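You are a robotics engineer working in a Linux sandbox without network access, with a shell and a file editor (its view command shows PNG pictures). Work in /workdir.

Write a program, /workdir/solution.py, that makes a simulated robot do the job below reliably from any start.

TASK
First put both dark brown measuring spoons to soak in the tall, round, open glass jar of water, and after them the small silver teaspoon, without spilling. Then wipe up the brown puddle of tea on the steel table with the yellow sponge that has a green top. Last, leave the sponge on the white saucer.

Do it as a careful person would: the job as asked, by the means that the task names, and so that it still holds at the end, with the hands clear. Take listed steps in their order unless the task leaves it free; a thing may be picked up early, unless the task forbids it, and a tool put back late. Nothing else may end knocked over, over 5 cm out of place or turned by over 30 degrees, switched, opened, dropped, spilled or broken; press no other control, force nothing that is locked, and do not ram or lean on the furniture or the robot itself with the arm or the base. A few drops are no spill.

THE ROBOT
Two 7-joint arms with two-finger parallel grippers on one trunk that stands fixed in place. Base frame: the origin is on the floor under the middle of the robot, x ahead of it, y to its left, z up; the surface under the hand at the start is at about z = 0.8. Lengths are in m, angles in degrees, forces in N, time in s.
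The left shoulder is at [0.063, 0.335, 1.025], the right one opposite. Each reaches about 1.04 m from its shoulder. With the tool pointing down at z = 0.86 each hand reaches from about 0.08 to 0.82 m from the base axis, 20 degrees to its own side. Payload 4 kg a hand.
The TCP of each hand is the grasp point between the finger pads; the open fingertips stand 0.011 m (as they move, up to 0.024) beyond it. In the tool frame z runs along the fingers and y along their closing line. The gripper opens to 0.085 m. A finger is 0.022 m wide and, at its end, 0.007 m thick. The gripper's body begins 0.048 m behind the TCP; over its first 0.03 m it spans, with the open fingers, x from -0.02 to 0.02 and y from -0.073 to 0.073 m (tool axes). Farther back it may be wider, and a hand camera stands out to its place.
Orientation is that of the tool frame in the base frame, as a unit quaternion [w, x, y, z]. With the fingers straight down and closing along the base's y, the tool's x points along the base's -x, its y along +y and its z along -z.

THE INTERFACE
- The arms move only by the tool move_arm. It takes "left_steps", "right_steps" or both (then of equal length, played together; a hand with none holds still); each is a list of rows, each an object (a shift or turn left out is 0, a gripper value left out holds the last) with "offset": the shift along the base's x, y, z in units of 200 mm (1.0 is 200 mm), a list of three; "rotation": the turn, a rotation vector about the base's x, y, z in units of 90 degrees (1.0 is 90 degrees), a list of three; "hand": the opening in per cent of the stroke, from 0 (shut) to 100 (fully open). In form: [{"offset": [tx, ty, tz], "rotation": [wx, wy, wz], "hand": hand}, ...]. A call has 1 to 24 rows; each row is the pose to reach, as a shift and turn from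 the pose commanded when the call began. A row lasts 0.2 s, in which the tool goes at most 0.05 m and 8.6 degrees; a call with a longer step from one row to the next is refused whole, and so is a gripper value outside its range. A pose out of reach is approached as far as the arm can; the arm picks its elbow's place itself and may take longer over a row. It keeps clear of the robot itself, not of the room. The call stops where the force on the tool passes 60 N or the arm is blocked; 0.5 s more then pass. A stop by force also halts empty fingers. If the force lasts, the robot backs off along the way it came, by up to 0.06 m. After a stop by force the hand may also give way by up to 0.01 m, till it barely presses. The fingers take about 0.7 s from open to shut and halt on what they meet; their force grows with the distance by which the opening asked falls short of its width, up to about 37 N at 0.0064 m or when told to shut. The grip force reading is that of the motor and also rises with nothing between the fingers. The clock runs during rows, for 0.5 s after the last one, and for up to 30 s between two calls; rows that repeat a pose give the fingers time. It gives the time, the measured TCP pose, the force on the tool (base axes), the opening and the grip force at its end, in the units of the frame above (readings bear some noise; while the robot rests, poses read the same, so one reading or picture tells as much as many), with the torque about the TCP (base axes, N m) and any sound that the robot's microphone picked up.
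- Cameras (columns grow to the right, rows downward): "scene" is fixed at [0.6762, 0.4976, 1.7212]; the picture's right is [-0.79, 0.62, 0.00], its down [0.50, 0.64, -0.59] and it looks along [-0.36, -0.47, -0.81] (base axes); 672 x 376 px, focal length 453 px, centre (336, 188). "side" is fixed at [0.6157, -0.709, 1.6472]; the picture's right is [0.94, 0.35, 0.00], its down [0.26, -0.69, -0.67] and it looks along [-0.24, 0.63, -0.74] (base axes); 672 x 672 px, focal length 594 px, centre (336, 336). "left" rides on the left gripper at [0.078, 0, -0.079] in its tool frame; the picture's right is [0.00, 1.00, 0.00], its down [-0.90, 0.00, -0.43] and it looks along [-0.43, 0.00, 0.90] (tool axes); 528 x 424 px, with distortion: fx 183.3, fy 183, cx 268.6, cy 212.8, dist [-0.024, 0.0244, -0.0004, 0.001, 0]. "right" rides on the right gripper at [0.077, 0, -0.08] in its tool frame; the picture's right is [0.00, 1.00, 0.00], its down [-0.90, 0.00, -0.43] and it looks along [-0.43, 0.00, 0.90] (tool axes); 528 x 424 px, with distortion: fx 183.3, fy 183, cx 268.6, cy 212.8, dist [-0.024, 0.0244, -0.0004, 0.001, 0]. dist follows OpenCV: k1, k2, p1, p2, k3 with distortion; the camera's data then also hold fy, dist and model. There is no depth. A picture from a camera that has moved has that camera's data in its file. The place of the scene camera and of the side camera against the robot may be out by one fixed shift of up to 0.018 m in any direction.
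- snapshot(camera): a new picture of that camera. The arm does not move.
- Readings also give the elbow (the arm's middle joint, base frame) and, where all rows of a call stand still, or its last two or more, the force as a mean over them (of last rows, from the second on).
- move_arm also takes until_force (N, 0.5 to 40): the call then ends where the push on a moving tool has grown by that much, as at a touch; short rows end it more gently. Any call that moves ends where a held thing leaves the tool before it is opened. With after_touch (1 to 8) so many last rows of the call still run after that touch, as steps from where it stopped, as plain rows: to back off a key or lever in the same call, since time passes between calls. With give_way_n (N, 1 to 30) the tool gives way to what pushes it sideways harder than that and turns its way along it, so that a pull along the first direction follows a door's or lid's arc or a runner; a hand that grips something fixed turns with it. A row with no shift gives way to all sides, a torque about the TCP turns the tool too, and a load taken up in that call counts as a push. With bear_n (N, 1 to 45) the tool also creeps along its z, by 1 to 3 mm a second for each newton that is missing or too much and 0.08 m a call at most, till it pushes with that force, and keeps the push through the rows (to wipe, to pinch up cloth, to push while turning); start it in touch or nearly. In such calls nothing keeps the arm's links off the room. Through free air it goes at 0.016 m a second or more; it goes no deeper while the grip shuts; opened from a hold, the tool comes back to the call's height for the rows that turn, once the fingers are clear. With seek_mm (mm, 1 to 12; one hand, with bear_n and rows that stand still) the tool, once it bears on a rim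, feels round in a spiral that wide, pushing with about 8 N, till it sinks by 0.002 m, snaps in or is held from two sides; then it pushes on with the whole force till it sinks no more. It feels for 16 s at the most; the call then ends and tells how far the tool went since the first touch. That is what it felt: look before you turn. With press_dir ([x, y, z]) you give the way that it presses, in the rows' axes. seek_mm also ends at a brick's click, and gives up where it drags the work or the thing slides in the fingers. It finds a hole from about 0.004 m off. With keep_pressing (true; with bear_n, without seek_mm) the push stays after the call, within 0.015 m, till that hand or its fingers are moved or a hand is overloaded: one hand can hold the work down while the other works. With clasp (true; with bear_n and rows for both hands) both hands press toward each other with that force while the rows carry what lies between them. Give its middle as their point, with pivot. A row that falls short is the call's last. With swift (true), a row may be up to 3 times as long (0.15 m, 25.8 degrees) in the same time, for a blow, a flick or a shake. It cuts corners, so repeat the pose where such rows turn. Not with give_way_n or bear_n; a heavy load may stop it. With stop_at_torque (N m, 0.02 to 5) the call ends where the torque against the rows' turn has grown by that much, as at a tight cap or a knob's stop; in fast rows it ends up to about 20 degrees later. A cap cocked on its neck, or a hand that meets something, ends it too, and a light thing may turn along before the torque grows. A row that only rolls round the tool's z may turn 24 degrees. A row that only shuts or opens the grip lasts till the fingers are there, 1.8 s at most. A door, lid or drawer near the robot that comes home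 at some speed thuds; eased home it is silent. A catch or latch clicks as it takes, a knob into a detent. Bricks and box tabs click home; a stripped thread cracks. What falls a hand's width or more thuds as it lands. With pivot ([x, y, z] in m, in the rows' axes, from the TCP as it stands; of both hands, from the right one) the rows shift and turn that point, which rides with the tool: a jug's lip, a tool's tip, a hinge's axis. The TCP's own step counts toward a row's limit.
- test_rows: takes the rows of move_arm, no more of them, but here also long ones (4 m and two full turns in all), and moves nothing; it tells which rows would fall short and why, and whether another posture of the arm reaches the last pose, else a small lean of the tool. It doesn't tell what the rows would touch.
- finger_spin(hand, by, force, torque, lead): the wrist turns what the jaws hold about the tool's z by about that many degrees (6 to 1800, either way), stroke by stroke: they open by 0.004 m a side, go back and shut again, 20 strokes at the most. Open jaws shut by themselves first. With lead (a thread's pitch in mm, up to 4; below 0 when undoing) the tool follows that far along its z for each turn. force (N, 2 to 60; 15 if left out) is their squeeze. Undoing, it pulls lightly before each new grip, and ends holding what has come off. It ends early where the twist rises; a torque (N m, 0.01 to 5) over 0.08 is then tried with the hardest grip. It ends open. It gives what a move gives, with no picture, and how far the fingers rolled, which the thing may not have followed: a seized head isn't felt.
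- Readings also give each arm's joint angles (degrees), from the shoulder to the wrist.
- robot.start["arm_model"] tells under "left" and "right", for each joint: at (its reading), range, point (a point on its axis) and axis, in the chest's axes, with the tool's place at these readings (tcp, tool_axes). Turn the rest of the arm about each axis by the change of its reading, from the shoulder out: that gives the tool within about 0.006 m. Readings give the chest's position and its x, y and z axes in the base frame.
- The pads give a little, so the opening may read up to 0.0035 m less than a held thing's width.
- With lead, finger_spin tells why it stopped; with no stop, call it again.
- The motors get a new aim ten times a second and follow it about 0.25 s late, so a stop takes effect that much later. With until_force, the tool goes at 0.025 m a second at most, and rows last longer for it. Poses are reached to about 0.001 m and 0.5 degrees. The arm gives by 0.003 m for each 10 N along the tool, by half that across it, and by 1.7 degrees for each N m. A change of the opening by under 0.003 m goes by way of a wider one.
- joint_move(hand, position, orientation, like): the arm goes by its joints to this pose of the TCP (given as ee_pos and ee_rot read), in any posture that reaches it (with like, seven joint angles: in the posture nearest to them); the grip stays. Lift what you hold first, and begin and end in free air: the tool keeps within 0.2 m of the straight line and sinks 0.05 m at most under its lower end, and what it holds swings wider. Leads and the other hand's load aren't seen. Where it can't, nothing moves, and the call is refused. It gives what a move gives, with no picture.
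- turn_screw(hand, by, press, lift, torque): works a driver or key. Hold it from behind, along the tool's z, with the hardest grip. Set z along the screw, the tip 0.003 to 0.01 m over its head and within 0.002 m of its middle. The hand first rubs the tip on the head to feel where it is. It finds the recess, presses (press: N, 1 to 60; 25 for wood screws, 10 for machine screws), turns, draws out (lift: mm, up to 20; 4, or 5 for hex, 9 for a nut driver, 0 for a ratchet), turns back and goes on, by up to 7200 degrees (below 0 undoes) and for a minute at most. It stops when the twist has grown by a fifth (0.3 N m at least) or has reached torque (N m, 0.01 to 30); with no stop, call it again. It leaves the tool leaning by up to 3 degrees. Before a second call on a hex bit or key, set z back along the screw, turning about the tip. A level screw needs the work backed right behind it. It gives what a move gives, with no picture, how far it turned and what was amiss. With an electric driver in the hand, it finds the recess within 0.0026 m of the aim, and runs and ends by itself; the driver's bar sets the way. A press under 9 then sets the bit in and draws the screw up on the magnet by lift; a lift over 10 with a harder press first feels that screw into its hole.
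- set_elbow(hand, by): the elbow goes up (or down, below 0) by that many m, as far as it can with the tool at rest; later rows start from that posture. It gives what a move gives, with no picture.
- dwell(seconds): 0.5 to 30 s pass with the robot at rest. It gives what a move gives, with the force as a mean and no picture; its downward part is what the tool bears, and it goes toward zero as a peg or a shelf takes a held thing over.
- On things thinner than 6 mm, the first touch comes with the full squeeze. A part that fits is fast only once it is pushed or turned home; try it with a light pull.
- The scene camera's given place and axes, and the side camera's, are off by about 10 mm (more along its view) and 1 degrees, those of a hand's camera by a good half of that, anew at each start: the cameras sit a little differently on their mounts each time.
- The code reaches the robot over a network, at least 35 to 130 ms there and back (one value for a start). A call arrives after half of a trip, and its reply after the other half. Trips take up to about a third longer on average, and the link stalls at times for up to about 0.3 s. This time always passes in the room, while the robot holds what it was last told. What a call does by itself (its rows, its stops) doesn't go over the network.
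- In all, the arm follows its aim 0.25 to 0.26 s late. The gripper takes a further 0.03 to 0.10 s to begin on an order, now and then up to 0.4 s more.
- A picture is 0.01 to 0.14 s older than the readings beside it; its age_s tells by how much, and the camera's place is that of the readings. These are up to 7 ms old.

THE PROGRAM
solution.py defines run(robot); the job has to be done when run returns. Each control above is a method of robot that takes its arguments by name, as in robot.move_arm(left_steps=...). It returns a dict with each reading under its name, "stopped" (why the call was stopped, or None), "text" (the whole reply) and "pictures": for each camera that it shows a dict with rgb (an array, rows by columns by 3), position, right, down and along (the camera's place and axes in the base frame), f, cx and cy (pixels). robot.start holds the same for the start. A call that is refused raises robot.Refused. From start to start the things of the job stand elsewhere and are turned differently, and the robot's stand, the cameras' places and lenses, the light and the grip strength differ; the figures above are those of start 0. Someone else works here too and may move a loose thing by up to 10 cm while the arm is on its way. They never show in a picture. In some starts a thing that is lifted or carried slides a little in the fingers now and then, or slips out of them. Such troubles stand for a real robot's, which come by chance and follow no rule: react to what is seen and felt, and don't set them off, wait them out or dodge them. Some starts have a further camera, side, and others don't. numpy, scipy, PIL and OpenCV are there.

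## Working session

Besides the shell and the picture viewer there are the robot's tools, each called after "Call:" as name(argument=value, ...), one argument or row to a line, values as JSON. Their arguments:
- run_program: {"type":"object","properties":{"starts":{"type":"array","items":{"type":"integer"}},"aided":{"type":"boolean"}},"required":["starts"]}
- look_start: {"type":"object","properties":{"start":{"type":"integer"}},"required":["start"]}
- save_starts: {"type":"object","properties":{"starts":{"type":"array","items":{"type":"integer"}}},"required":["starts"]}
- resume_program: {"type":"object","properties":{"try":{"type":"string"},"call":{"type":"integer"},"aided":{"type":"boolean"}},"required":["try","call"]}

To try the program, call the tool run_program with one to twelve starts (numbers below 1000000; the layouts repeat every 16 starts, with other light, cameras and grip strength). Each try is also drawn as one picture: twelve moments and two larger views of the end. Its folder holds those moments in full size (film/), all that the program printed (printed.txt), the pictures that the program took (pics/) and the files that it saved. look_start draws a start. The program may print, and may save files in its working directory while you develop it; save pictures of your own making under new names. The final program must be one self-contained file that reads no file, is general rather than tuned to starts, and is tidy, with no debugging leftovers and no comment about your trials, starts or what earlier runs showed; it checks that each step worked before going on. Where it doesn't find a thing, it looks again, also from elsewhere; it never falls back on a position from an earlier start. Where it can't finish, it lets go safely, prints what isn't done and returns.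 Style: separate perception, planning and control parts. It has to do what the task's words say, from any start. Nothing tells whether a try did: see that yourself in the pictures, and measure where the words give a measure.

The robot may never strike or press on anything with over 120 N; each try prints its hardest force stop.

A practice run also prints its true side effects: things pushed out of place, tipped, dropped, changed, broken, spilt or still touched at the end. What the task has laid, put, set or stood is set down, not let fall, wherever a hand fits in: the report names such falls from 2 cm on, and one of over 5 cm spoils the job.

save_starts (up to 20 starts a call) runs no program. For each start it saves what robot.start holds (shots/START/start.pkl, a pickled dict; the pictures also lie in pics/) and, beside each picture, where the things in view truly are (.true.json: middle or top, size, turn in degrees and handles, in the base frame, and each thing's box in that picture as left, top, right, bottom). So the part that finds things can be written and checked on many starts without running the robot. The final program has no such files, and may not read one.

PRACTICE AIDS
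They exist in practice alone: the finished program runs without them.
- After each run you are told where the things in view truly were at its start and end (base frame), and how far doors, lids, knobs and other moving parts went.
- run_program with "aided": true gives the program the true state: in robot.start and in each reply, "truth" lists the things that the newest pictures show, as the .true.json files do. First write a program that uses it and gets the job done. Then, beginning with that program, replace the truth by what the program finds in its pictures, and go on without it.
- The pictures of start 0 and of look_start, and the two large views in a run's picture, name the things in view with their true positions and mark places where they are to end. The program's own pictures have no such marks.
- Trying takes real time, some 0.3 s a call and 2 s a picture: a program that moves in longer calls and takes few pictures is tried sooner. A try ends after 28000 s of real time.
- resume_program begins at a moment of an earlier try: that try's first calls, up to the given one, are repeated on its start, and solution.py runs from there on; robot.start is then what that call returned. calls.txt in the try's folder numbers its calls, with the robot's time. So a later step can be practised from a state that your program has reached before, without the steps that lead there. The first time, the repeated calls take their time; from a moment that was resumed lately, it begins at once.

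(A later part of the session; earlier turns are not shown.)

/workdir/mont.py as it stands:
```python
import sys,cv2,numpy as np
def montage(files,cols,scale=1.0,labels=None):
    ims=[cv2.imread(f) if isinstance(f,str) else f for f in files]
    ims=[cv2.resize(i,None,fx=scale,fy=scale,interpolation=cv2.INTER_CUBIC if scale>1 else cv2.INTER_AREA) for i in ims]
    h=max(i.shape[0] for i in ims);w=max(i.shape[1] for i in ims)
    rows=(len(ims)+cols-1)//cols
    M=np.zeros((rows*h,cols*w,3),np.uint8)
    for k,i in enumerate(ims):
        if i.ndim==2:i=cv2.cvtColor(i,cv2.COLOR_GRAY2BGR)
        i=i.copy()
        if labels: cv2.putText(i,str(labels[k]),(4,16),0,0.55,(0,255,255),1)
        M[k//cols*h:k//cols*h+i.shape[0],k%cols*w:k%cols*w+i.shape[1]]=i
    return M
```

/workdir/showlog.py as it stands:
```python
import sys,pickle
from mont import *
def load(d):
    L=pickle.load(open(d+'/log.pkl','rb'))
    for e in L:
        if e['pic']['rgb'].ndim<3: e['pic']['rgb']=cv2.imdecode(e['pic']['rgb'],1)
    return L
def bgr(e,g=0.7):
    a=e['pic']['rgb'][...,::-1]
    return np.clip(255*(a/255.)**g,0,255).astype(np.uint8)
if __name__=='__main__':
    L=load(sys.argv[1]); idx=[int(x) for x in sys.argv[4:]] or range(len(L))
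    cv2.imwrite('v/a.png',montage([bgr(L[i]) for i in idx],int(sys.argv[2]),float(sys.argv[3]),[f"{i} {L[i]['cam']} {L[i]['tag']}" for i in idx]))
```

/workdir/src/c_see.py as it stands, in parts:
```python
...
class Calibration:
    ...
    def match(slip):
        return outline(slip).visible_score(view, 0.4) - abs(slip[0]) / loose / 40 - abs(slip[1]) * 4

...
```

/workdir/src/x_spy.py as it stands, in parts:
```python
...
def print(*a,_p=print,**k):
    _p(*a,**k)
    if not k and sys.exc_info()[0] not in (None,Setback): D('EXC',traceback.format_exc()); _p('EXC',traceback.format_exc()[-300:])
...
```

Call:
run_program(
  starts=[54,55,56,57,58,59,60,65],
  aided=true,
)

```text
start 54: the program ran to its end; ended at 1015 s after 417 calls; force stops 0; side effects: none; picture: runs/024_start54/film.png
truly, at the start (base frame, m): measuring spoon middle [0.373, 0.199, 0.803], turned 0.0 degrees; glass storage jar middle [0.619, 0.288, 0.882], turned 142.0 degrees; measuring spoon middle [0.37, 0.128, 0.803], turned 0.0 degrees; teaspoon middle [0.302, 0.382, 0.807], turned -36.0 degrees; sponge middle [0.282, -0.172, 0.816]; saucer middle [0.314, -0.344, 0.81], turned 3.0 degrees
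truly, at the end (base frame, m): measuring spoon middle [0.634, 0.263, 0.893], turned 172.0 degrees; glass storage jar middle [0.619, 0.288, 0.882], turned 142.0 degrees; measuring spoon middle [0.625, 0.282, 0.889], turned 156.0 degrees; teaspoon middle [0.634, 0.281, 0.868], turned 86.0 degrees; sponge middle [0.315, -0.345, 0.827]; saucer middle [0.314, -0.344, 0.81], turned 3.0 degrees; rock sugar tub middle [0.65, -0.56, 0.835], turned -87.0 degrees; soaking tub middle [0.407, 0.705, 0.847], turned -89.0 degrees; front handle of the second large storage box middle [0.826, 0.645, 1.095], turned to 0.0 degrees (shut 0.0, open 95.0); front handle of the first large storage box middle [0.826, 0.645, 1.04], turned to 0.0 degrees (shut 0.0, open 95.0)
truly, parts that move: front handle of the herb box turns from 0 (shut) to 95 (open) degrees: 0 at the start, 0 to 0 on the way, 0 at the end; front handle of the second large storage box turns from 0 (shut) to 95 (open) degrees: 0 at the start, 0 to 0 on the way, 0 at the end; front handle of the first large storage box turns from 0 (shut) to 95 (open) degrees: 0 at the start, 0 to 0 on the way, 0 at the end
Setback: test drop of the measuring spoon.
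Setback: test drop of the measuring spoon.
Setback: the left arm did not arrive: what it held slipped out.
Setback: test drop of the teaspoon.
Setback: test drop of the sponge.
Setback: test drop of the sponge.
The job is done.
t 1015.3

start 55: the program ran to its end; ended at 1653 s after 668 calls; force stops 0; side effects: jar tipped; spilled 478 ml or g; jar was pushed out of place; something was spilt; picture: runs/024_start55/film.png
truly, at the start (base frame, m): measuring spoon middle [0.472, 0.149, 0.803], turned 0.0 degrees; glass storage jar middle [0.805, 0.2, 0.882], turned 140.0 degrees; measuring spoon middle [0.469, 0.078, 0.803], turned 0.0 degrees; teaspoon middle [0.458, 0.314, 0.807], turned 135.0 degrees; sponge middle [0.432, -0.153, 0.816]; saucer middle [0.521, -0.435, 0.81], turned -1.0 degrees
truly, at the end (base frame, m): measuring spoon middle [0.465, 0.403, 0.849], turned -41.0 degrees; glass storage jar middle [0.488, 0.37, 0.849], turned 33.0 degrees; measuring spoon middle [0.447, 0.399, 0.823], turned -55.0 degrees; teaspoon middle [0.431, 0.484, 0.809], turned -66.0 degrees; sponge middle [0.52, -0.436, 0.827]; saucer middle [0.521, -0.435, 0.81], turned -1.0 degrees; soaking tub middle [0.507, 0.656, 0.847], turned -89.0 degrees
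truly, parts that move: front handle of the herb box turns from 0 (shut) to 95 (open) degrees: 0 at the start, 0 to 0 on the way, 0 at the end; front handle of the second large storage box turns from 0 (shut) to 95 (open) degrees: 0 at the start, 0 to 0 on the way, 0 at the end; front handle of the first large storage box turns from 0 (shut) to 95 (open) degrees: 0 at the start, 0 to 0 on the way, 0 at the end
Setback: test drop of the measuring spoon.
Setback: test drop of the measuring spoon.
Setback: the fingers missed the measuring spoon.
Setback: the fingers missed the measuring spoon.
Setback: the fingers missed the measuring spoon.
Setback: the fingers missed the measuring spoon.
Setback: test drop of the teaspoon.
Setback: the jar is not where it was.
Setback: the jar is not where it was.
Setback: the jar is not where it was.
Setback: the jar is not where it was.
Setback: the jar is not where it was.
Setback: the jar is not where it was.
Setback: the jar is not where it was.
Setback: test drop of the sponge.
Setback: test drop of the sponge.
Not done: put all the spoons to soak.
t 1652.9

start 56: the program ran to its end; ended at 685 s after 297 calls; force stops 0; side effects: none; picture: runs/024_start56/film.png
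truly, at the start (base frame, m): measuring spoon middle [0.423, 0.199, 0.803], turned 0.0 degrees; glass storage jar middle [0.742, 0.368, 0.882], turned -103.0 degrees; measuring spoon middle [0.42, 0.128, 0.803], turned 0.0 degrees; teaspoon middle [0.361, 0.323, 0.807], turned 35.0 degrees; sponge middle [0.459, 0.033, 0.816]; saucer middle [0.488, -0.26, 0.81], turned 178.0 degrees
truly, at the end (base frame, m): measuring spoon middle [0.745, 0.367, 0.892], turned 168.0 degrees; glass storage jar middle [0.739, 0.369, 0.882], turned -104.0 degrees; measuring spoon middle [0.744, 0.349, 0.898], turned -167.0 degrees; teaspoon middle [0.754, 0.363, 0.868], turned 117.0 degrees; sponge middle [0.489, -0.26, 0.827]; saucer middle [0.488, -0.26, 0.81], turned 178.0 degrees; soaking tub middle [0.457, 0.705, 0.847], turned -89.0 degrees; rock sugar tub middle [0.7, -0.56, 0.835], turned -87.0 degrees
truly, parts that move: front handle of the herb box turns from 0 (shut) to 95 (open) degrees: 0 at the start, 0 to 0 on the way, 0 at the end; front handle of the second large storage box turns from 0 (shut) to 95 (open) degrees: 0 at the start, 0 to 0 on the way, 0 at the end; front handle of the first large storage box turns from 0 (shut) to 95 (open) degrees: 0 at the start, 0 to 0 on the way, 0 at the end
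Setback: test drop of the measuring spoon.
Setback: the left arm did not arrive: what it held slipped out.
Setback: test drop of the measuring spoon.
Setback: test drop of the teaspoon.
The job is done.
t 685.0

start 57: the program ran to its end; ended at 857 s after 363 calls; force stops 0; side effects: none; picture: runs/024_start57/film.png
truly, at the start (base frame, m): measuring spoon middle [0.423, 0.249, 0.803], turned 0.0 degrees; glass storage jar middle [0.651, 0.35, 0.882], turned 20.0 degrees; measuring spoon middle [0.42, 0.178, 0.803], turned 0.0 degrees; teaspoon middle [0.371, 0.377, 0.807], turned 141.0 degrees; sponge middle [0.416, 0.035, 0.816]; saucer middle [0.641, -0.293, 0.81], turned 93.0 degrees
truly, at the end (base frame, m): measuring spoon middle [0.651, 0.354, 0.894], turned 160.0 degrees; glass storage jar middle [0.651, 0.35, 0.882], turned 20.0 degrees; measuring spoon middle [0.648, 0.331, 0.896], turned 177.0 degrees; teaspoon middle [0.662, 0.34, 0.867], turned 86.0 degrees; sponge middle [0.644, -0.292, 0.827]; saucer middle [0.641, -0.293, 0.81], turned 93.0 degrees; rock sugar tub middle [0.7, -0.51, 0.835], turned -87.0 degrees; soaking tub middle [0.457, 0.755, 0.847], turned -89.0 degrees
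truly, parts that move: front handle of the herb box turns from 0 (shut) to 95 (open) degrees: 0 at the start, 0 to 0 on the way, 0 at the end; front handle of the second large storage box turns from 0 (shut) to 95 (open) degrees: 0 at the start, 0 to 0 on the way, 0 at the end; front handle of the first large storage box turns from 0 (shut) to 95 (open) degrees: 0 at the start, 0 to 0 on the way, 0 at the end
Setback: test drop of the measuring spoon.
Setback: test drop of the measuring spoon.
Setback: test drop of the teaspoon.
Setback: test drop of the sponge.
Setback: test drop of the sponge.
The job is done.
t 857.0

start 58: the program ran to its end; ended at 1487 s after 492 calls; force stops 0; side effects: none; picture: runs/024_start58/film.png
truly, at the start (base frame, m): measuring spoon middle [0.423, 0.199, 0.803], turned 0.0 degrees; glass storage jar middle [0.581, 0.08, 0.882], turned 170.0 degrees; measuring spoon middle [0.42, 0.128, 0.803], turned 0.0 degrees; teaspoon middle [0.434, 0.432, 0.807], turned 96.0 degrees; sponge middle [0.365, 0.003, 0.816]; saucer middle [0.526, -0.405, 0.81], turned -67.0 degrees
truly, at the end (base frame, m): measuring spoon middle [0.414, 0.144, 0.805], turned 20.0 degrees; glass storage jar middle [0.581, 0.08, 0.882], turned 170.0 degrees; measuring spoon middle [0.419, 0.128, 0.803], turned 0.0 degrees; teaspoon middle [0.434, 0.432, 0.807], turned 96.0 degrees; sponge middle [0.526, -0.405, 0.827]; saucer middle [0.526, -0.405, 0.81], turned -67.0 degrees; soaking tub middle [0.457, 0.705, 0.847], turned -89.0 degrees; rock sugar tub middle [0.7, -0.56, 0.835], turned -87.0 degrees
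truly, parts that move: front handle of the herb box turns from 0 (shut) to 95 (open) degrees: 0 at the start, 0 to 0 on the way, 0 at the end; front handle of the second large storage box turns from 0 (shut) to 95 (open) degrees: 0 at the start, 0 to 0 on the way, 0 at the end; front handle of the first large storage box turns from 0 (shut) to 95 (open) degrees: 0 at the start, 0 to 0 on the way, 0 at the end
Setback: test drop of the measuring spoon.
Setback: the hand can't get at the measuring spoon.
Setback: the hand can't get at the measuring spoon.
Setback: the hand can't get at the measuring spoon.
Setback: the hand can't get at the measuring spoon.
Setback: the hand can't get at the measuring spoon.
Setback: the hand can't get at the measuring spoon.
Setback: the hand can't get at the measuring spoon.
Setback: the hand can't get at the measuring spoon.
Setback: the hand can't get at the measuring spoon.
Setback: the hand can't get at the measuring spoon.
Setback: the hand can't get at the measuring spoon.
Setback: the hand can't get at the measuring spoon.
Setback: the hand can't get at the measuring spoon.
Setback: test drop of the sponge.
Setback: test drop of the sponge.
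Not done: put all the spoons to soak.
t 1487.4

start 59: the program ran to its end; ended at 680 s after 289 calls; force stops 0; side effects: none; picture: runs/024_start59/film.png
truly, at the start (base frame, m): measuring spoon middle [0.423, 0.149, 0.803], turned 0.0 degrees; glass storage jar middle [0.677, -0.038, 0.882], turned 152.0 degrees; measuring spoon middle [0.42, 0.078, 0.803], turned 0.0 degrees; teaspoon middle [0.4, 0.24, 0.807], turned 9.0 degrees; sponge middle [0.485, -0.171, 0.816]; saucer middle [0.65, -0.336, 0.81], turned 162.0 degrees
truly, at the end (base frame, m): measuring spoon middle [0.677, -0.052, 0.886], turned 121.0 degrees; glass storage jar middle [0.677, -0.038, 0.882], turned 152.0 degrees; measuring spoon middle [0.694, -0.033, 0.895], turned 112.0 degrees; teaspoon middle [0.685, -0.043, 0.864], turned -156.0 degrees; sponge middle [0.651, -0.337, 0.827]; saucer middle [0.65, -0.336, 0.81], turned 162.0 degrees; soaking tub middle [0.457, 0.655, 0.847], turned -89.0 degrees; rock sugar tub middle [0.7, -0.61, 0.835], turned -87.0 degrees
truly, parts that move: front handle of the herb box turns from 0 (shut) to 95 (open) degrees: 0 at the start, 0 to 0 on the way, 0 at the end; front handle of the second large storage box turns from 0 (shut) to 95 (open) degrees: 0 at the start, 0 to 0 on the way, 0 at the end; front handle of the first large storage box turns from 0 (shut) to 95 (open) degrees: 0 at the start, 0 to 0 on the way, 0 at the end
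Setback: test drop of the measuring spoon.
Setback: test drop of the measuring spoon.
Setback: test drop of the sponge.
The job is done.
t 679.6

start 60: the program ran to its end; ended at 1596 s after 584 calls; force stops 0; side effects: sponge was dropped, not set down; picture: runs/024_start60/film.png
truly, at the start (base frame, m): measuring spoon middle [0.423, 0.199, 0.803], turned 0.0 degrees; glass storage jar middle [0.628, 0.034, 0.882], turned 119.0 degrees; measuring spoon middle [0.42, 0.128, 0.803], turned 0.0 degrees; teaspoon middle [0.469, 0.539, 0.807], turned 176.0 degrees; sponge middle [0.46, -0.012, 0.816]; saucer middle [0.523, -0.381, 0.81], turned -146.0 degrees
truly, at the end (base frame, m): measuring spoon middle [0.446, 0.141, 0.811], turned -4.0 degrees; glass storage jar middle [0.628, 0.034, 0.882], turned 119.0 degrees; measuring spoon middle [0.407, 0.118, 0.803], turned -7.0 degrees; teaspoon middle [0.469, 0.539, 0.807], turned 176.0 degrees; sponge middle [0.444, -0.359, 0.834]; saucer middle [0.523, -0.381, 0.81], turned -146.0 degrees; soaking tub middle [0.457, 0.705, 0.847], turned -89.0 degrees; rock sugar tub middle [0.7, -0.56, 0.835], turned -87.0 degrees
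truly, parts that move: front handle of the herb box turns from 0 (shut) to 95 (open) degrees: 0 at the start, 0 to 0 on the way, 0 at the end
Setback: test drop of the measuring spoon.
Setback: the hand can't get at the measuring spoon.
Setback: the hand can't get at the measuring spoon.
Setback: the hand can't get at the measuring spoon.
Setback: the hand can't get at the measuring spoon.
Setback: the hand can't get at the measuring spoon.
Setback: the hand can't get at the measuring spoon.
Setback: the hand can't get at the measuring spoon.
Setback: the hand can't get at the measuring spoon.
Setback: the hand can't get at the measuring spoon.
Setback: the hand can't get at the measuring spoon.
Setback: the hand can't get at the measuring spoon.
Setback: the hand can't get at the measuring spoon.
Setback: the hand can't get at the measuring spoon.
Setback: test drop of the sponge.
Setback: the sponge is not found.
Setback: the sponge is not found.
Setback: the fingers don't get round the sponge.
Setback: the fingers don't get round the sponge.
Setback: the fingers don't get round the sponge.
Setback: the fingers don't get round the sponge.
Not done: put all the spoons to soak; leave the sponge on the saucer.
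t 1595.5

start 65: the program ran to its end; ended at 1591 s after 635 calls; force stops 0; side effects: sponge was dropped, not set down; picture: runs/024_start65/film.png
truly, at the start (base frame, m): measuring spoon middle [0.372, 0.199, 0.803], turned 0.0 degrees; glass storage jar middle [0.502, -0.013, 0.882], turned 173.0 degrees; measuring spoon middle [0.369, 0.128, 0.803], turned 0.0 degrees; teaspoon middle [0.392, 0.393, 0.807], turned 130.0 degrees; sponge middle [0.513, 0.152, 0.816]; saucer middle [0.438, -0.464, 0.81], turned -74.0 degrees
truly, at the end (base frame, m): measuring spoon middle [0.501, -0.023, 0.886], turned 101.0 degrees; glass storage jar middle [0.502, -0.013, 0.882], turned 173.0 degrees; measuring spoon middle [0.521, -0.018, 0.898], turned 92.0 degrees; teaspoon middle [0.552, 0.037, 0.807], turned 164.0 degrees; sponge middle [0.439, -0.464, 0.827]; saucer middle [0.438, -0.464, 0.81], turned -74.0 degrees; rock sugar tub middle [0.65, -0.56, 0.835], turned -87.0 degrees; soaking tub middle [0.407, 0.705, 0.847], turned -89.0 degrees
truly, parts that move: front handle of the herb box turns from 0 (shut) to 95 (open) degrees: 0 at the start, 0 to 0 on the way, 0 at the end
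Setback: test drop of the measuring spoon.
Setback: the hand can't get at the measuring spoon.
Setback: test drop of the measuring spoon.
Setback: test drop of the teaspoon.
Setback: the hand can't get at the teaspoon.
Setback: no teaspoon is found.
Setback: the hand can't get at the teaspoon.
Setback: the hand can't get at the teaspoon.
Setback: the hand can't get at the teaspoon.
Setback: the hand can't get at the teaspoon.
Setback: no teaspoon is found.
Setback: the hand can't get at the teaspoon.
Setback: the hand can't get at the teaspoon.
Setback: the hand can't get at the teaspoon.
Setback: test drop of the sponge.
Setback: test drop of the sponge.
Not done: put all the spoons to soak.
t 1590.6
```

```bash
cd /workdir; f=runs/024_start55/dbg.txt; n=$(grep -n "TESTDROP teaspoon" $f | cut -d: -f1); sed -n "$((n-6)),$((n+45))p" $f | sed -E "s/, \('spong.*//" | cut -c1-290
```

```text
    still_there True (0.2s)
   834.2 pinch          l  3   p[0.468, 0.3026, 0.8241] q[40, 41, 54, 113, -43, 50, -95] F[0.0, 0.5, 0.8] w0.0242 g0.0  
   835.5 pinch          l  1   p[0.4681, 0.3025, 0.8244] q[40, 41, 54, 113, -43, 50, -95] F[0.3, 0.5, 0.8] w0.0076 g26.3  
   837.3 pinch          l  6   p[0.4666, 0.3024, 0.875] q[43, 36, 59, 110, -37, 56, -100] F[-0.4, -0.1, 0.0] w0.0076 g26.1  
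    plan_dip Dip(release=array([ 0.7882, 0.1831, 0.987 , 310. , 86.5255, 0. ]), spot=array([-0.0107, -0.0246]), bowl_z=np.float64(0.9248040358638115)) (1.8s)
   842.3 dip_spoon      l 12   p[0.5932, 0.2566, 1.0516] q[33, 25, 56, 90, -50, 70, -98] F[-0.8, 0.2, -0.5] w0.0076 g27.0  
TESTDROP teaspoon 0.43 [  0.5932   0.2566   1.0516 312.5661  28.0948  -0.0509]
   843.6 dip_spoon      l  1   p[0.5931, 0.2567, 1.0515] q[33, 25, 56, 90, -50, 70, -98] F[-0.3, -0.4, -0.2] w0.04 g0.1  
   844.8 dip_spoon      l  1   p[0.5931, 0.2567, 1.0515] q[33, 25, 56, 90, -50, 70, -98] F[0.7, 0.0, 0.7] w0.0 g20.9  
SETBACK test drop of the teaspoon
   846.5 clear_hands    l  5   p[0.5927, 0.2558, 1.0915] q[34, 23, 57, 85, -47, 75, -103] F[-1.1, -0.3, -0.1] w0.0 g21.3  
   849.0 park           l  9   p[0.4501, 0.4192, 1.1301] q[28, 15, 56, 79, -13, 92, -63] F[1.4, -0.5, 0.4] w0.0 g21.4  
   852.2 park           l  0 HPOL p[0.4505, 0.4193, 1.1301] q[-13, 12, 1, 78, -1, 90, -76] F[-0.2, -0.2, 0.3] w0.0 g20.9  
   854.0 sweep          r  5   p[0.5492, -0.3588, 1.1118] q[-2, 25, 3, 63, -2, 93, 34] F[0.2, -0.2, 0.4] w0.0852 g0.1  
  pic 106 right sweep
   857.2 sweep          r 12   p[0.562, -0.0216, 1.1073] q[35, 44, 12, 31, -9, 107, -68] F[-0.2, 0.3, -0.4] w0.0852 g0.0  
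  pic 107 right sweep
   860.5 sweep          r 12   p[0.3378, -0.1181, 1.1017] q[36, 5, -2, 91, 0, 84, -7] F[-0.2, 0.1, 0.3] w0.0852 g0.0  
  pic 108 right sweep
   863.6 park           r 11   p[0.4528, -0.4224, 1.1292] q[5, 12, 24, 78, -5, 91, 48] F[0.0, -0.2, -0.1] w0.0852 g0.0  
   868.0 sweep          l 18   p[0.5591, 0.4196, 1.1106] q[-20, 28, -18, 59, 9, 94, 34] F[0.6, 0.3, 0.1] w0.085 g0.0  
  pic 109 left sweep
   871.4 sweep          l 12   p[0.5803, 0.0803, 1.1093] q[23, 40, -7, 37, 5, 102, -67] F[0.0, 0.1, -0.4] w0.085 g0.1  
  pic 110 left sweep
   874.0 sweep          l  9   p[0.4401, 0.1799, 1.1002] q[23, 13, 2, 82, -1, 86, -110] F[0.1, -0.3, -0.5] w0.085 g0.1  
  pic 111 left sweep
   878.5 sweep          l 18   p[0.3209, 0.2796, 1.1003] q[12, -7, 2, 103, 0, 84, 19] F[0.7, 0.0, 0.0] w0.085 g0.1  
  pic 112 left sweep
   880.8 park           l  7   p[0.4483, 0.4201, 1.1301] q[-2, 11, 15, 78, -3, 90, 46] F[1.4, -0.2, 0.0] w0.085 g0.1  
    find_jar [0.8051 0.1999] (2.3s)
    find_saucer [ 0.5215 -0.4353] (3.0s)
    find_sponge Sponge(middle=array([ 0.4325, -0.1533]), angle=np.float64(46.96344480978842), bottom_z=0.8) (5.1s)
    possible_spoons [[2.025, teaspoon[  0.7053   0.1194 138.3899]]] (12.7s)
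   906.7 look_into_jar  l 11   p[0.7203, 0.2387, 1.0743] q[13, 45, 16, 36, -11, 89, -4] F[-0.4, 0.4, 0.3] w0.085 g0.0  
  pic 113 left look_into_jar
    truth [('measu', [0.818, 0.214, 0.898], 135.0, 108), ('glass', [0.805, 0.2, 0.882], 140.0, 0), ('measu', [0.813, 0.192, 0.886], 157.0, 61), ('teasp', [0.706, 0.12, 0.807], 138.0, 13)
   908.4 look_into_jar  l  4   p[0.7197, 0.1669, 1.076] q[20, 48, 16, 30, -10, 92, -11] F[1.6, 0.3, 0.3] w0.085 g0.0  
  pic 114 left look_into_jar
    truth [('measu', [0.818, 0.214, 0.898], 135.0, 108), ('glass', [0.805, 0.2, 0.882], 140.0, 0), ('measu', [0.813, 0.192, 0.886], 157.0, 61), ('teasp', [0.706, 0.12, 0.807], 138.0, 13)
    find_jar [0.8051 0.2005] (0.5s)
    find_standing [[[-0. 0.024 0.843 ] [ 0.064 -0.016 0.9953]], [[-0.024 0.008 0.821] [ 0.04 -0.02 0.976]]] (6.1s)
   918.0 look_at_spoon  l 11   p[0.6699, 0.0982, 0.9608] q[28, 54, 23, 38, -18, 91, -74] F[0.1, 0.4, -0.3] w0.085 g0.1  
  pic 115 left look_at_spoon
    truth [('measu', [0.818, 0.214, 0.898], 135.0, 108), ('glass', [0.805, 0.2, 0.882], 140.0, 0), ('measu', [0.813, 0.192, 0.886], 157.0, 61), ('teasp', [0.706, 0.12, 0.807], 138.0, 13)
   920.0 look_at_spoon  l  5   p[0.6438, 0.0128, 0.9599] q[33, 56, 20, 32, -17, 93, -68] F[-0.9, 0.4, -1.2] w0.085 g0.0  
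  pic 116 left look_at_spoon
    truth [('measu', [0.818, 0.214, 0.898], 135.0, 108), ('glass', [0.805, 0.2, 0.882], 140.0, 0), ('measu', [0.813, 0.192, 0.886], 157.0, 61), ('teasp', [0.706, 0.12, 0.807], 138.0, 13)
    possible_spoons [[2.177, teaspoon[  0.7061   0.1204 140.3315]]] (2.0s)
    find_spoons [teaspoon[  0.7061   0.1204 140.3315]] (2.0s)
    spoon_grasp Grasp(pose=array([ 0.7143, 0.1095, 0.8261, 308.3315, 0. , 8. ]), opening=np.float64(0.02860957769007382)) (0.2s)
   925.8 straddle       l 14   p[0.7143, 0.107, 0.8675] q[34, 61, 38, 44, -27, 76, -138] F[0.1, 0.2, 0.6] w0.0284 g0.1  
   927.1 straddle       l  3   p[0.7146, 0.1101, 0.8644] q[34, 62, 38, 45, -27, 76, -137] F[-0.7, 0.1, -0.4] w0.0284 g0.2  
```

```bash
cd /workdir; f=runs/024_start55/dbg.txt; n=$(grep -n "TESTDROP teaspoon" $f | cut -d: -f1); sed -n "$((n+46)),$((n+100))p" $f | sed -E "s/, \('spong.*//" | cut -c1-290
```

```text
   929.6 straddle       l  9 U p[0.7147, 0.1106, 0.8311] q[34, 63, 37, 47, -28, 72, -136] F[0.5, -0.2, 0.1] w0.0284 g0.0  
   932.2 straddle       l 13 U p[0.7144, 0.1091, 0.8258] q[34, 64, 37, 47, -28, 72, -137] F[0.1, 0.0, 1.0] w0.0284 g0.1 stopped in row 10 (left hand): the force on the tool changed by as much as was a 
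  pic 117 left pick_spoon
    truth [('measu', [0.818, 0.214, 0.898], 135.0, 108), ('glass', [0.805, 0.2, 0.882], 140.0, 0), ('measu', [0.813, 0.192, 0.886], 157.0, 61), ('teasp', [0.706, 0.12, 0.807], 138.0, 13)
    still_there True (0.1s)
   933.8 pinch          l  3   p[0.7146, 0.1107, 0.8273] q[34, 64, 37, 47, -28, 71, -136] F[1.3, -0.7, 0.0] w0.0284 g0.0  
   934.8 pinch          l  1   p[0.7144, 0.1105, 0.8277] q[34, 64, 37, 47, -28, 72, -137] F[0.0, -0.3, 0.4] w0.0028 g21.7  
   936.7 pinch          l  6   p[0.7138, 0.1094, 0.8775] q[33, 61, 38, 43, -27, 78, -138] F[0.7, -0.3, -0.4] w0.0028 g22.1  
    plan_dip Dip(release=array([ 0.7856, 0.1783, 0.9848, 330. , 80.4816, 0. ]), spot=array([-0.014 , -0.0242]), bowl_z=np.float64(0.9215287118404123)) (1.4s)
   942.5 dip_spoon      l 17   p[0.7854, 0.1791, 1.0982] q[0, 34, 0, 100, -134, 43, -31] F[-0.2, -0.4, -1.0] w0.0028 g21.5  
   946.3 dip_spoon      r 15   p[0.7228, -0.0108, 1.0954] q[29, 45, 15, 36, -15, 76, 10] F[0.3, -0.1, 0.1] w0.0852 g0.2  
  pic 118 right jar_has_moved
    truth [('measu', [0.818, 0.214, 0.898], 135.0, 108), ('glass', [0.805, 0.2, 0.882], 140.0, 0), ('measu', [0.813, 0.192, 0.886], 157.0, 61), ('teasp', [0.796, 0.169, 1.083], -177.0, 100)
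    still_there True (0.0s)
  pic 119 left dip_spoon
    truth [('measu', [0.818, 0.214, 0.898], 135.0, 108), ('glass', [0.805, 0.2, 0.882], 140.0, 0), ('measu', [0.813, 0.192, 0.886], 157.0, 61), ('teasp', [0.796, 0.169, 1.083], -177.0, 100)
    find_hold hold bowl[ 0.0608 -0.0065  0.0118] end[-0.0559  0.0043  0.0238] ang 95.9 (2.9s)
    plan_dip Dip(release=array([ 0.7951, 0.1815, 0.9843, 330. , 81.8908, 0. ]), spot=array([-0.0105, -0.0262]), bowl_z=np.float64(0.9223965643965696)) (1.4s)
   952.4 dip_spoon      l  3   p[0.7959, 0.1814, 1.0974] q[-1, 36, 0, 99, -135, 46, -30] F[-0.7, 0.0, 0.2] w0.0029 g21.8  
  pic 120 right jar_has_moved
    truth [('measu', [0.818, 0.214, 0.898], 135.0, 108), ('glass', [0.805, 0.2, 0.882], 140.0, 0), ('measu', [0.813, 0.192, 0.886], 157.0, 61), ('teasp', [0.807, 0.171, 1.083], -173.0, 100)
    still_there True (0.1s)
  pic 121 left dip_spoon
    truth [('measu', [0.818, 0.214, 0.898], 135.0, 108), ('glass', [0.805, 0.2, 0.882], 140.0, 0), ('measu', [0.813, 0.192, 0.886], 157.0, 61), ('teasp', [0.807, 0.171, 1.083], -173.0, 100)
    find_hold hold bowl[ 0.0607 -0.0063  0.0112] end[-0.056   0.0039  0.024 ] ang 96.2 (1.1s)
   957.4 dip_spoon      l 14 U p[0.796, 0.1815, 1.0395] q[0, 42, 1, 101, -140, 52, -23] F[0.2, -0.2, -0.7] w0.0029 g21.8  
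   960.8 dip_spoon      l 14 U p[0.7935, 0.1806, 0.9839] q[0, 49, 1, 102, -143, 58, -18] F[0.0, 0.1, 0.6] w0.0029 g21.9  
  pic 122 right jar_has_moved
    truth [('measu', [0.818, 0.214, 0.898], 135.0, 108), ('glass', [0.805, 0.2, 0.882], 140.0, 0), ('measu', [0.813, 0.192, 0.886], 157.0, 61), ('teasp', [0.805, 0.171, 0.969], -174.0, 100)
    still_there False (0.1s)
    find_jar None (0.2s)
SETBACK the jar is not where it was
   963.0 clear_hands    r  5   p[0.7253, -0.0112, 1.1343] q[27, 48, 15, 21, -16, 87, 8] F[-0.4, 0.0, 0.7] w0.0852 g0.1  
   966.7 park           r 15   p[0.4483, -0.4182, 1.1312] q[4, 11, 22, 79, -5, 90, 48] F[-1.1, 0.8, -0.1] w0.0852 g0.0  
   968.4 clear_hands    l  5   p[0.7939, 0.1807, 1.0248] q[0, 44, 1, 102, -141, 54, -22] F[-0.3, 0.4, 0.4] w0.0029 g21.8  
   972.8 clear_hands    l 14   p[0.731, 0.1083, 0.9355] q[36, 56, 42, 45, -27, 75, -138] F[0.6, 1.2, 1.8] w0.0028 g21.8 stopped in row 14 (left hand): the arm was blocked (hand on something outside);  
SETBACK the left arm did not arrive: stopped in row 14 (left hand): the arm was blocked (hand on something outside); the commanded pose is now the measured one
   977.1 park           l 18   p[0.4514, 0.4176, 1.1283] q[17, 14, 41, 78, -9, 92, -67] F[0.5, -0.2, 0.4] w0.0028 g22.2  
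   980.7 sweep          r 14   p[0.4513, -0.2217, 1.1196] q[16, 12, 0, 79, 0, 89, 105] F[0.2, 0.0, -0.2] w0.0852 g0.1  
  pic 123 right sweep
   985.3 sweep          r 19   p[0.5793, -0.0975, 1.1008] q[37, 30, 22, 58, -8, 84, -19] F[0.3, -0.7, 1.4] w0.0852 g0.1  
  pic 124 right sweep
   988.2 sweep          r 10   p[0.401, -0.3603, 1.1007] q[20, 3, 27, 93, -2, 83, 7] F[-0.1, -0.2, 0.5] w0.0852 g0.0  
  pic 125 right sweep
   990.0 park           r  5   p[0.449, -0.4189, 1.1287] q[14, 13, 36, 79, -7, 91, 21] F[0.4, 0.4, 0.1] w0.0852 g0.0  
   992.4 park           r  0 HPOL p[0.449, -0.4191, 1.1285] q[-11, 12, 3, 78, 0, 90, 14] F[-0.3, 0.3, 0.1] w0.0852 g0.0  
   996.4 sweep          l 16   p[0.4493, 0.334, 1.1245] q[16, 10, 21, 81, -4, 89, 20] F[0.7, 0.0, -0.5] w0.0852 g0.1  
  1000.2 sweep          l 16   p[0.45, 0.2507, 1.1191] q[16, 11, 6, 80, -1, 88, 110] F[0.1, 0.0, -0.4] w0.0852 g0.1  
  pic 126 left sweep
  1004.8 sweep          l 19   p[0.599, 0.2198, 1.1013] q[29, 27, 29, 65, -12, 82, -3] F[-0.1, -0.5, 0.8] w0.0852 g0.1  
  pic 127 left sweep
  1007.9 sweep          l 11   p[0.3607, 0.1211, 1.1007] q[52, 7, 20, 89, -2, 84, -32] F[-0.3, -0.2, -0.7] w0.0852 g0.0  
  pic 128 left sweep
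  1011.2 sweep          l 12   p[0.3801, 0.4209, 1.0991] q[23, 2, 41, 95, -2, 83, 18] F[0.5, 0.4, 0.1] w0.0852 g0.0  
  pic 129 left sweep
```

```bash
cd /workdir; python showlog.py runs/024_start55 2 1.0 120 122
```

```text
(no output)
```

View /workdir/v/a.png

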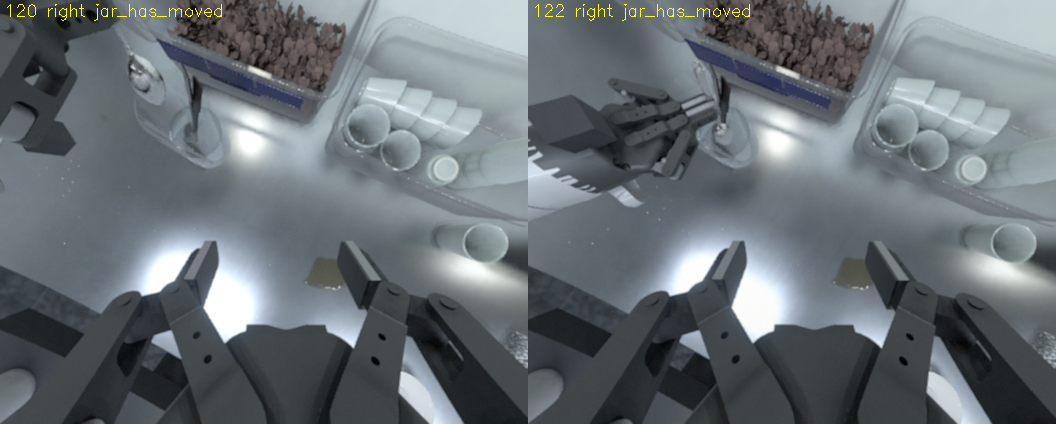

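```bash
cd /workdir; f=runs/024_start55/dbg.txt; grep -B14 "fingers missed" $f | sed -E "s/, \('teasp.*//; s/ q\[[^]]*\]//" | grep -E "truth|grasp|shift|pinch|straddle.*stopped|SETB" | uniq | cut -c1-210
```

```text
    truth [('measu', [0.814, 0.043, 0.811], 121.0, 180), ('glass', [0.805, 0.2, 0.882], 140.0, 0), ('measu', [0.819, 0.194, 0.887], 152.0, 63)
    spoon_grasp None (0.0s)
    spoon_grasp Grasp(pose=array([ 0.7853, -0.0134, 0.8245, 312.3627, 20. , 0. ]), opening=np.float64(0.04037189653065353)) (0.1s)
    plan_shift [Grasp(pose=array([ 0.8335, 0.0054, 0.8247, 132.3627, -30. , 0. ]), opening=np.float64(0.0393528747915231)), [-0.06 0. ]] (0.7s)
   353.6 straddle       l 12 U p[0.833, 0.006, 0.8251] F[0.1, 0.3, 1.6] w0.0399 g0.1 stopped in row 10 (left hand): the force on the tool changed by as much as was a 
   354.9 pinch          l  3   p[0.8332, 0.0048, 0.8251] F[-0.5, 0.8, 0.3] w0.0399 g0.2  
   356.1 pinch          l  1   p[0.8348, 0.0056, 0.8291] F[-0.8, 1.0, 5.2] w0.0 g17.8  
   357.8 pinch          l  1   p[0.8346, 0.0056, 0.8292] F[0.1, 0.3, 0.2] w0.0397 g0.1  
SETBACK the fingers missed the measuring spoon
    truth [('measu', [0.812, 0.039, 0.811], 123.0, 180), ('glass', [0.805, 0.2, 0.882], 140.0, 0), ('measu', [0.819, 0.194, 0.887], 152.0, 63)
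    spoon_grasp None (0.0s)
    spoon_grasp Grasp(pose=array([ 0.7849, -0.0148, 0.8245, 314.881 , 20. , 0. ]), opening=np.float64(0.04037189653065353)) (0.1s)
    plan_shift [Grasp(pose=array([ 0.8323, 0.0035, 0.8247, 134.881 , -30. , 0. ]), opening=np.float64(0.0393528747915231)), [-0.06 0. ]] (0.7s)
   436.8 straddle       l 13 U p[0.8329, 0.0043, 0.825] F[-0.3, 1.3, 1.0] w0.0391 g0.5 stopped in row 9 (left hand): the force on the tool changed by as much as was as 
   438.0 pinch          l  3   p[0.8327, 0.0039, 0.8264] F[0.2, -0.1, 0.3] w0.0391 g0.1  
   439.2 pinch          l  1   p[0.8329, 0.0042, 0.8292] F[-0.7, 0.3, 3.0] w0.0001 g17.2  
   440.5 pinch          l  1   p[0.8324, 0.0031, 0.8278] F[-0.4, -0.4, 2.9] w0.0398 g0.0  
SETBACK the fingers missed the measuring spoon
    truth [('measu', [0.821, 0.048, 0.811], 133.0, 180), ('glass', [0.805, 0.2, 0.882], 140.0, 0), ('measu', [0.819, 0.194, 0.887], 152.0, 63)
    spoon_grasp None (0.1s)
    spoon_grasp Grasp(pose=array([ 0.7779, -0.0484, 0.825 , 312.4285, 20. , 0. ]), opening=np.float64(0.035695652173913045)) (0.1s)
    plan_shift [Grasp(pose=array([ 0.848 , 0.0162, 0.8247, 144.4285, -30. , 0. ]), opening=np.float64(0.0393528747915231)), [-0.0866 -0.05 ]] (1.0s)
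   531.7 straddle       l 12 U p[0.848, 0.0153, 0.8249] F[-0.2, -0.3, 0.8] w0.0396 g0.1 stopped in row 9 (left hand): the force on the tool changed by as much as was as 
   533.0 pinch          l  3   p[0.8477, 0.0143, 0.8258] F[0.1, 0.3, 0.6] w0.0396 g0.0  
   534.2 pinch          l  1   p[0.8483, 0.014, 0.8292] F[-0.7, 0.2, 2.7] w0.0 g17.2  
   535.5 pinch          l  1   p[0.8473, 0.0136, 0.8276] F[-0.1, -0.8, 3.2] w0.0399 g0.0  
SETBACK the fingers missed the measuring spoon
    spoon_grasp None (0.1s)
    spoon_grasp None (0.0s)
    spoon_grasp Grasp(pose=array([ 0.7746, 0.0145, 0.825 , 317.4757, 20. , 0. ]), opening=np.float64(0.035695652173913045)) (0.0s)
    plan_shift [Grasp(pose=array([ 0.8569, 0.0276, 0.8247, 149.4757, -30. , 0. ]), opening=np.float64(0.0393528747915231)), [-0.1 0. ]] (0.9s)
   621.4 straddle       l 12 U p[0.8572, 0.026, 0.825] F[-0.4, 0.1, 1.0] w0.0395 g0.1 stopped in row 9 (left hand): the force on the tool changed by as much as was as 
   622.7 pinch          l  3   p[0.8569, 0.0249, 0.8266] F[0.1, 0.3, 0.6] w0.0395 g0.1  
   624.1 pinch          l  1   p[0.8574, 0.0251, 0.8292] F[0.1, 0.6, 2.0] w0.0002 g17.2  
   625.4 pinch          l  1   p[0.8574, 0.0257, 0.8279] F[0.6, 1.1, 1.8] w0.0401 g0.1  
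SETBACK the fingers missed the measuring spoon
```

```bash
cd /workdir; cat > t32.py <<'E'
import sys,re
from showlog import *
ims=[];lab=[]
for run,pat,k in eval(sys.argv[1]):
    d='runs/'+run; last=None; n=0
    for line in open(d+'/dbg.txt'):
        m=re.match(r'  pic (\d+)',line)
        if m: last=int(m[1])
        if pat in line:
            if n==k: break
            n+=1
    L=load(d); ims.append(bgr(L[last])); lab.append(f'{run} {last} {L[last]["tag"]}')
    print(run,last,[(t['name'][:5],t['centre'],t.get('yaw'),t.get('tilt')) for t in L[last]['truth'] if any(n in t['name'] for n in('spoon','jar','sponge','saucer'))])
cv2.imwrite('v/a.png',montage(ims,3,0.9,lab))
E
python t32.py "[('024_start58','get at',0),('024_start60','get at',0),('024_start65','get at the meas',0),('024_start65','get at the tea',0),('024_start60','round the sponge',0),('024_start65','TESTDROP sponge',1)]"; for s in 58 60 65; do grep -B6 -m1 "get at" runs/024_start$s/dbg.txt | grep -v truth| cut -c1-250; done
```

```text
024_start58 24 [('measu', [0.414, 0.144, 0.805], 20.0, 7), ('glass', [0.581, 0.08, 0.882], 170.0, 0), ('measu', [0.419, 0.128, 0.803], 0.0, 6), ('teasp', [0.434, 0.432, 0.807], 96.0, 0), ('spong', [0.365, 0.003, 0.816], None, None), ('sauce', [0.526, -0.405, 0.81], -67.0, 0)]
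024_start60 24 [('measu', [0.446, 0.141, 0.811], -4.0, 180), ('glass', [0.628, 0.034, 0.882], 119.0, 0), ('measu', [0.407, 0.118, 0.803], -7.0, 6), ('teasp', [0.469, 0.539, 0.807], 176.0, 0), ('spong', [0.46, -0.012, 0.816], None, None), ('sauce', [0.523, -0.381, 0.81], -146.0, 0)]
024_start65 26 [('measu', [0.391, 0.062, 0.813], 79.0, 12), ('glass', [0.502, -0.013, 0.882], 173.0, 0), ('measu', [0.369, 0.128, 0.803], 0.0, 6), ('teasp', [0.392, 0.393, 0.807], 130.0, 0), ('spong', [0.513, 0.152, 0.816], None, None), ('sauce', [0.438, -0.464, 0.81], -74.0, 0)]
024_start65 84 [('measu', [0.501, -0.023, 0.886], 101.0, 61), ('glass', [0.502, -0.013, 0.882], 173.0, 0), ('measu', [0.521, -0.018, 0.898], 92.0, 106), ('teasp', [0.552, 0.037, 0.807], 164.0, 18), ('spong', [0.513, 0.152, 0.816], None, None), ('sauce', [0.438, -0.464, 0.81], -74.0, 0)]
024_start60 189 [('measu', [0.446, 0.141, 0.811], -4.0, 180), ('glass', [0.628, 0.034, 0.882], 119.0, 0), ('measu', [0.407, 0.118, 0.803], -7.0, 6), ('teasp', [0.469, 0.539, 0.807], 176.0, 0), ('spong', [0.444, -0.359, 0.834], None, None), ('sauce', [0.523, -0.381, 0.81], -146.0, 0)]
024_start65 216 [('measu', [0.501, -0.023, 0.886], 101.0, 61), ('glass', [0.502, -0.013, 0.882], 173.0, 0), ('measu', [0.521, -0.018, 0.898], 92.0, 106), ('teasp', [0.552, 0.037, 0.807], 164.0, 18), ('spong', [0.435, -0.16, 0.852], None, None), ('sauce', [0.438, -0.464, 0.81], -74.0, 0)]
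  pic 24 left look_at_spoon
    possible_spoons [[1.247, measuring spoon[ 0.4191  0.1277 -0.2532]], [1.161, measuring spoon[ 0.4143  0.144  20.6425]], [0.716, measuring spoon down[0.3467 0.1347 0.7998]], [0.485, measuring spoon down[ 0.3477  0.1115 20.8273]]] (3.2s)
    find_spoons [measuring spoon[ 0.4191  0.1277 -0.2532], measuring spoon[ 0.4143  0.144  20.6425]] (3.2s)
    spoon_grasp None (0.2s)
    plan_shift None (9.6s)
SETBACK the hand can't get at the measuring spoon
  pic 24 left look_at_spoon
    possible_spoons [[1.881, measuring spoon[ 0.4048  0.1175 -7.5934]], [1.849, measuring spoon down[  0.4459   0.1411 355.7502]]] (3.1s)
    find_spoons [measuring spoon[ 0.4048  0.1175 -7.5934], measuring spoon down[  0.4459   0.1411 355.7502]] (3.1s)
    spoon_grasp None (0.2s)
    plan_shift None (2.2s)
SETBACK the hand can't get at the measuring spoon
  pic 26 left look_at_spoon
    possible_spoons [[1.502, measuring spoon[ 0.3701  0.1279 -0.0893]], [0.730, measuring spoon down[ 0.3924  0.0513 77.4902]], [0.522, measuring spoon down[  0.3323   0.1287 356.2504]]] (3.1s)
    find_spoons [measuring spoon[ 0.3701  0.1279 -0.0893]] (3.1s)
    spoon_grasp None (0.2s)
    plan_shift None (8.1s)
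SETBACK the hand can't get at the measuring spoon
```

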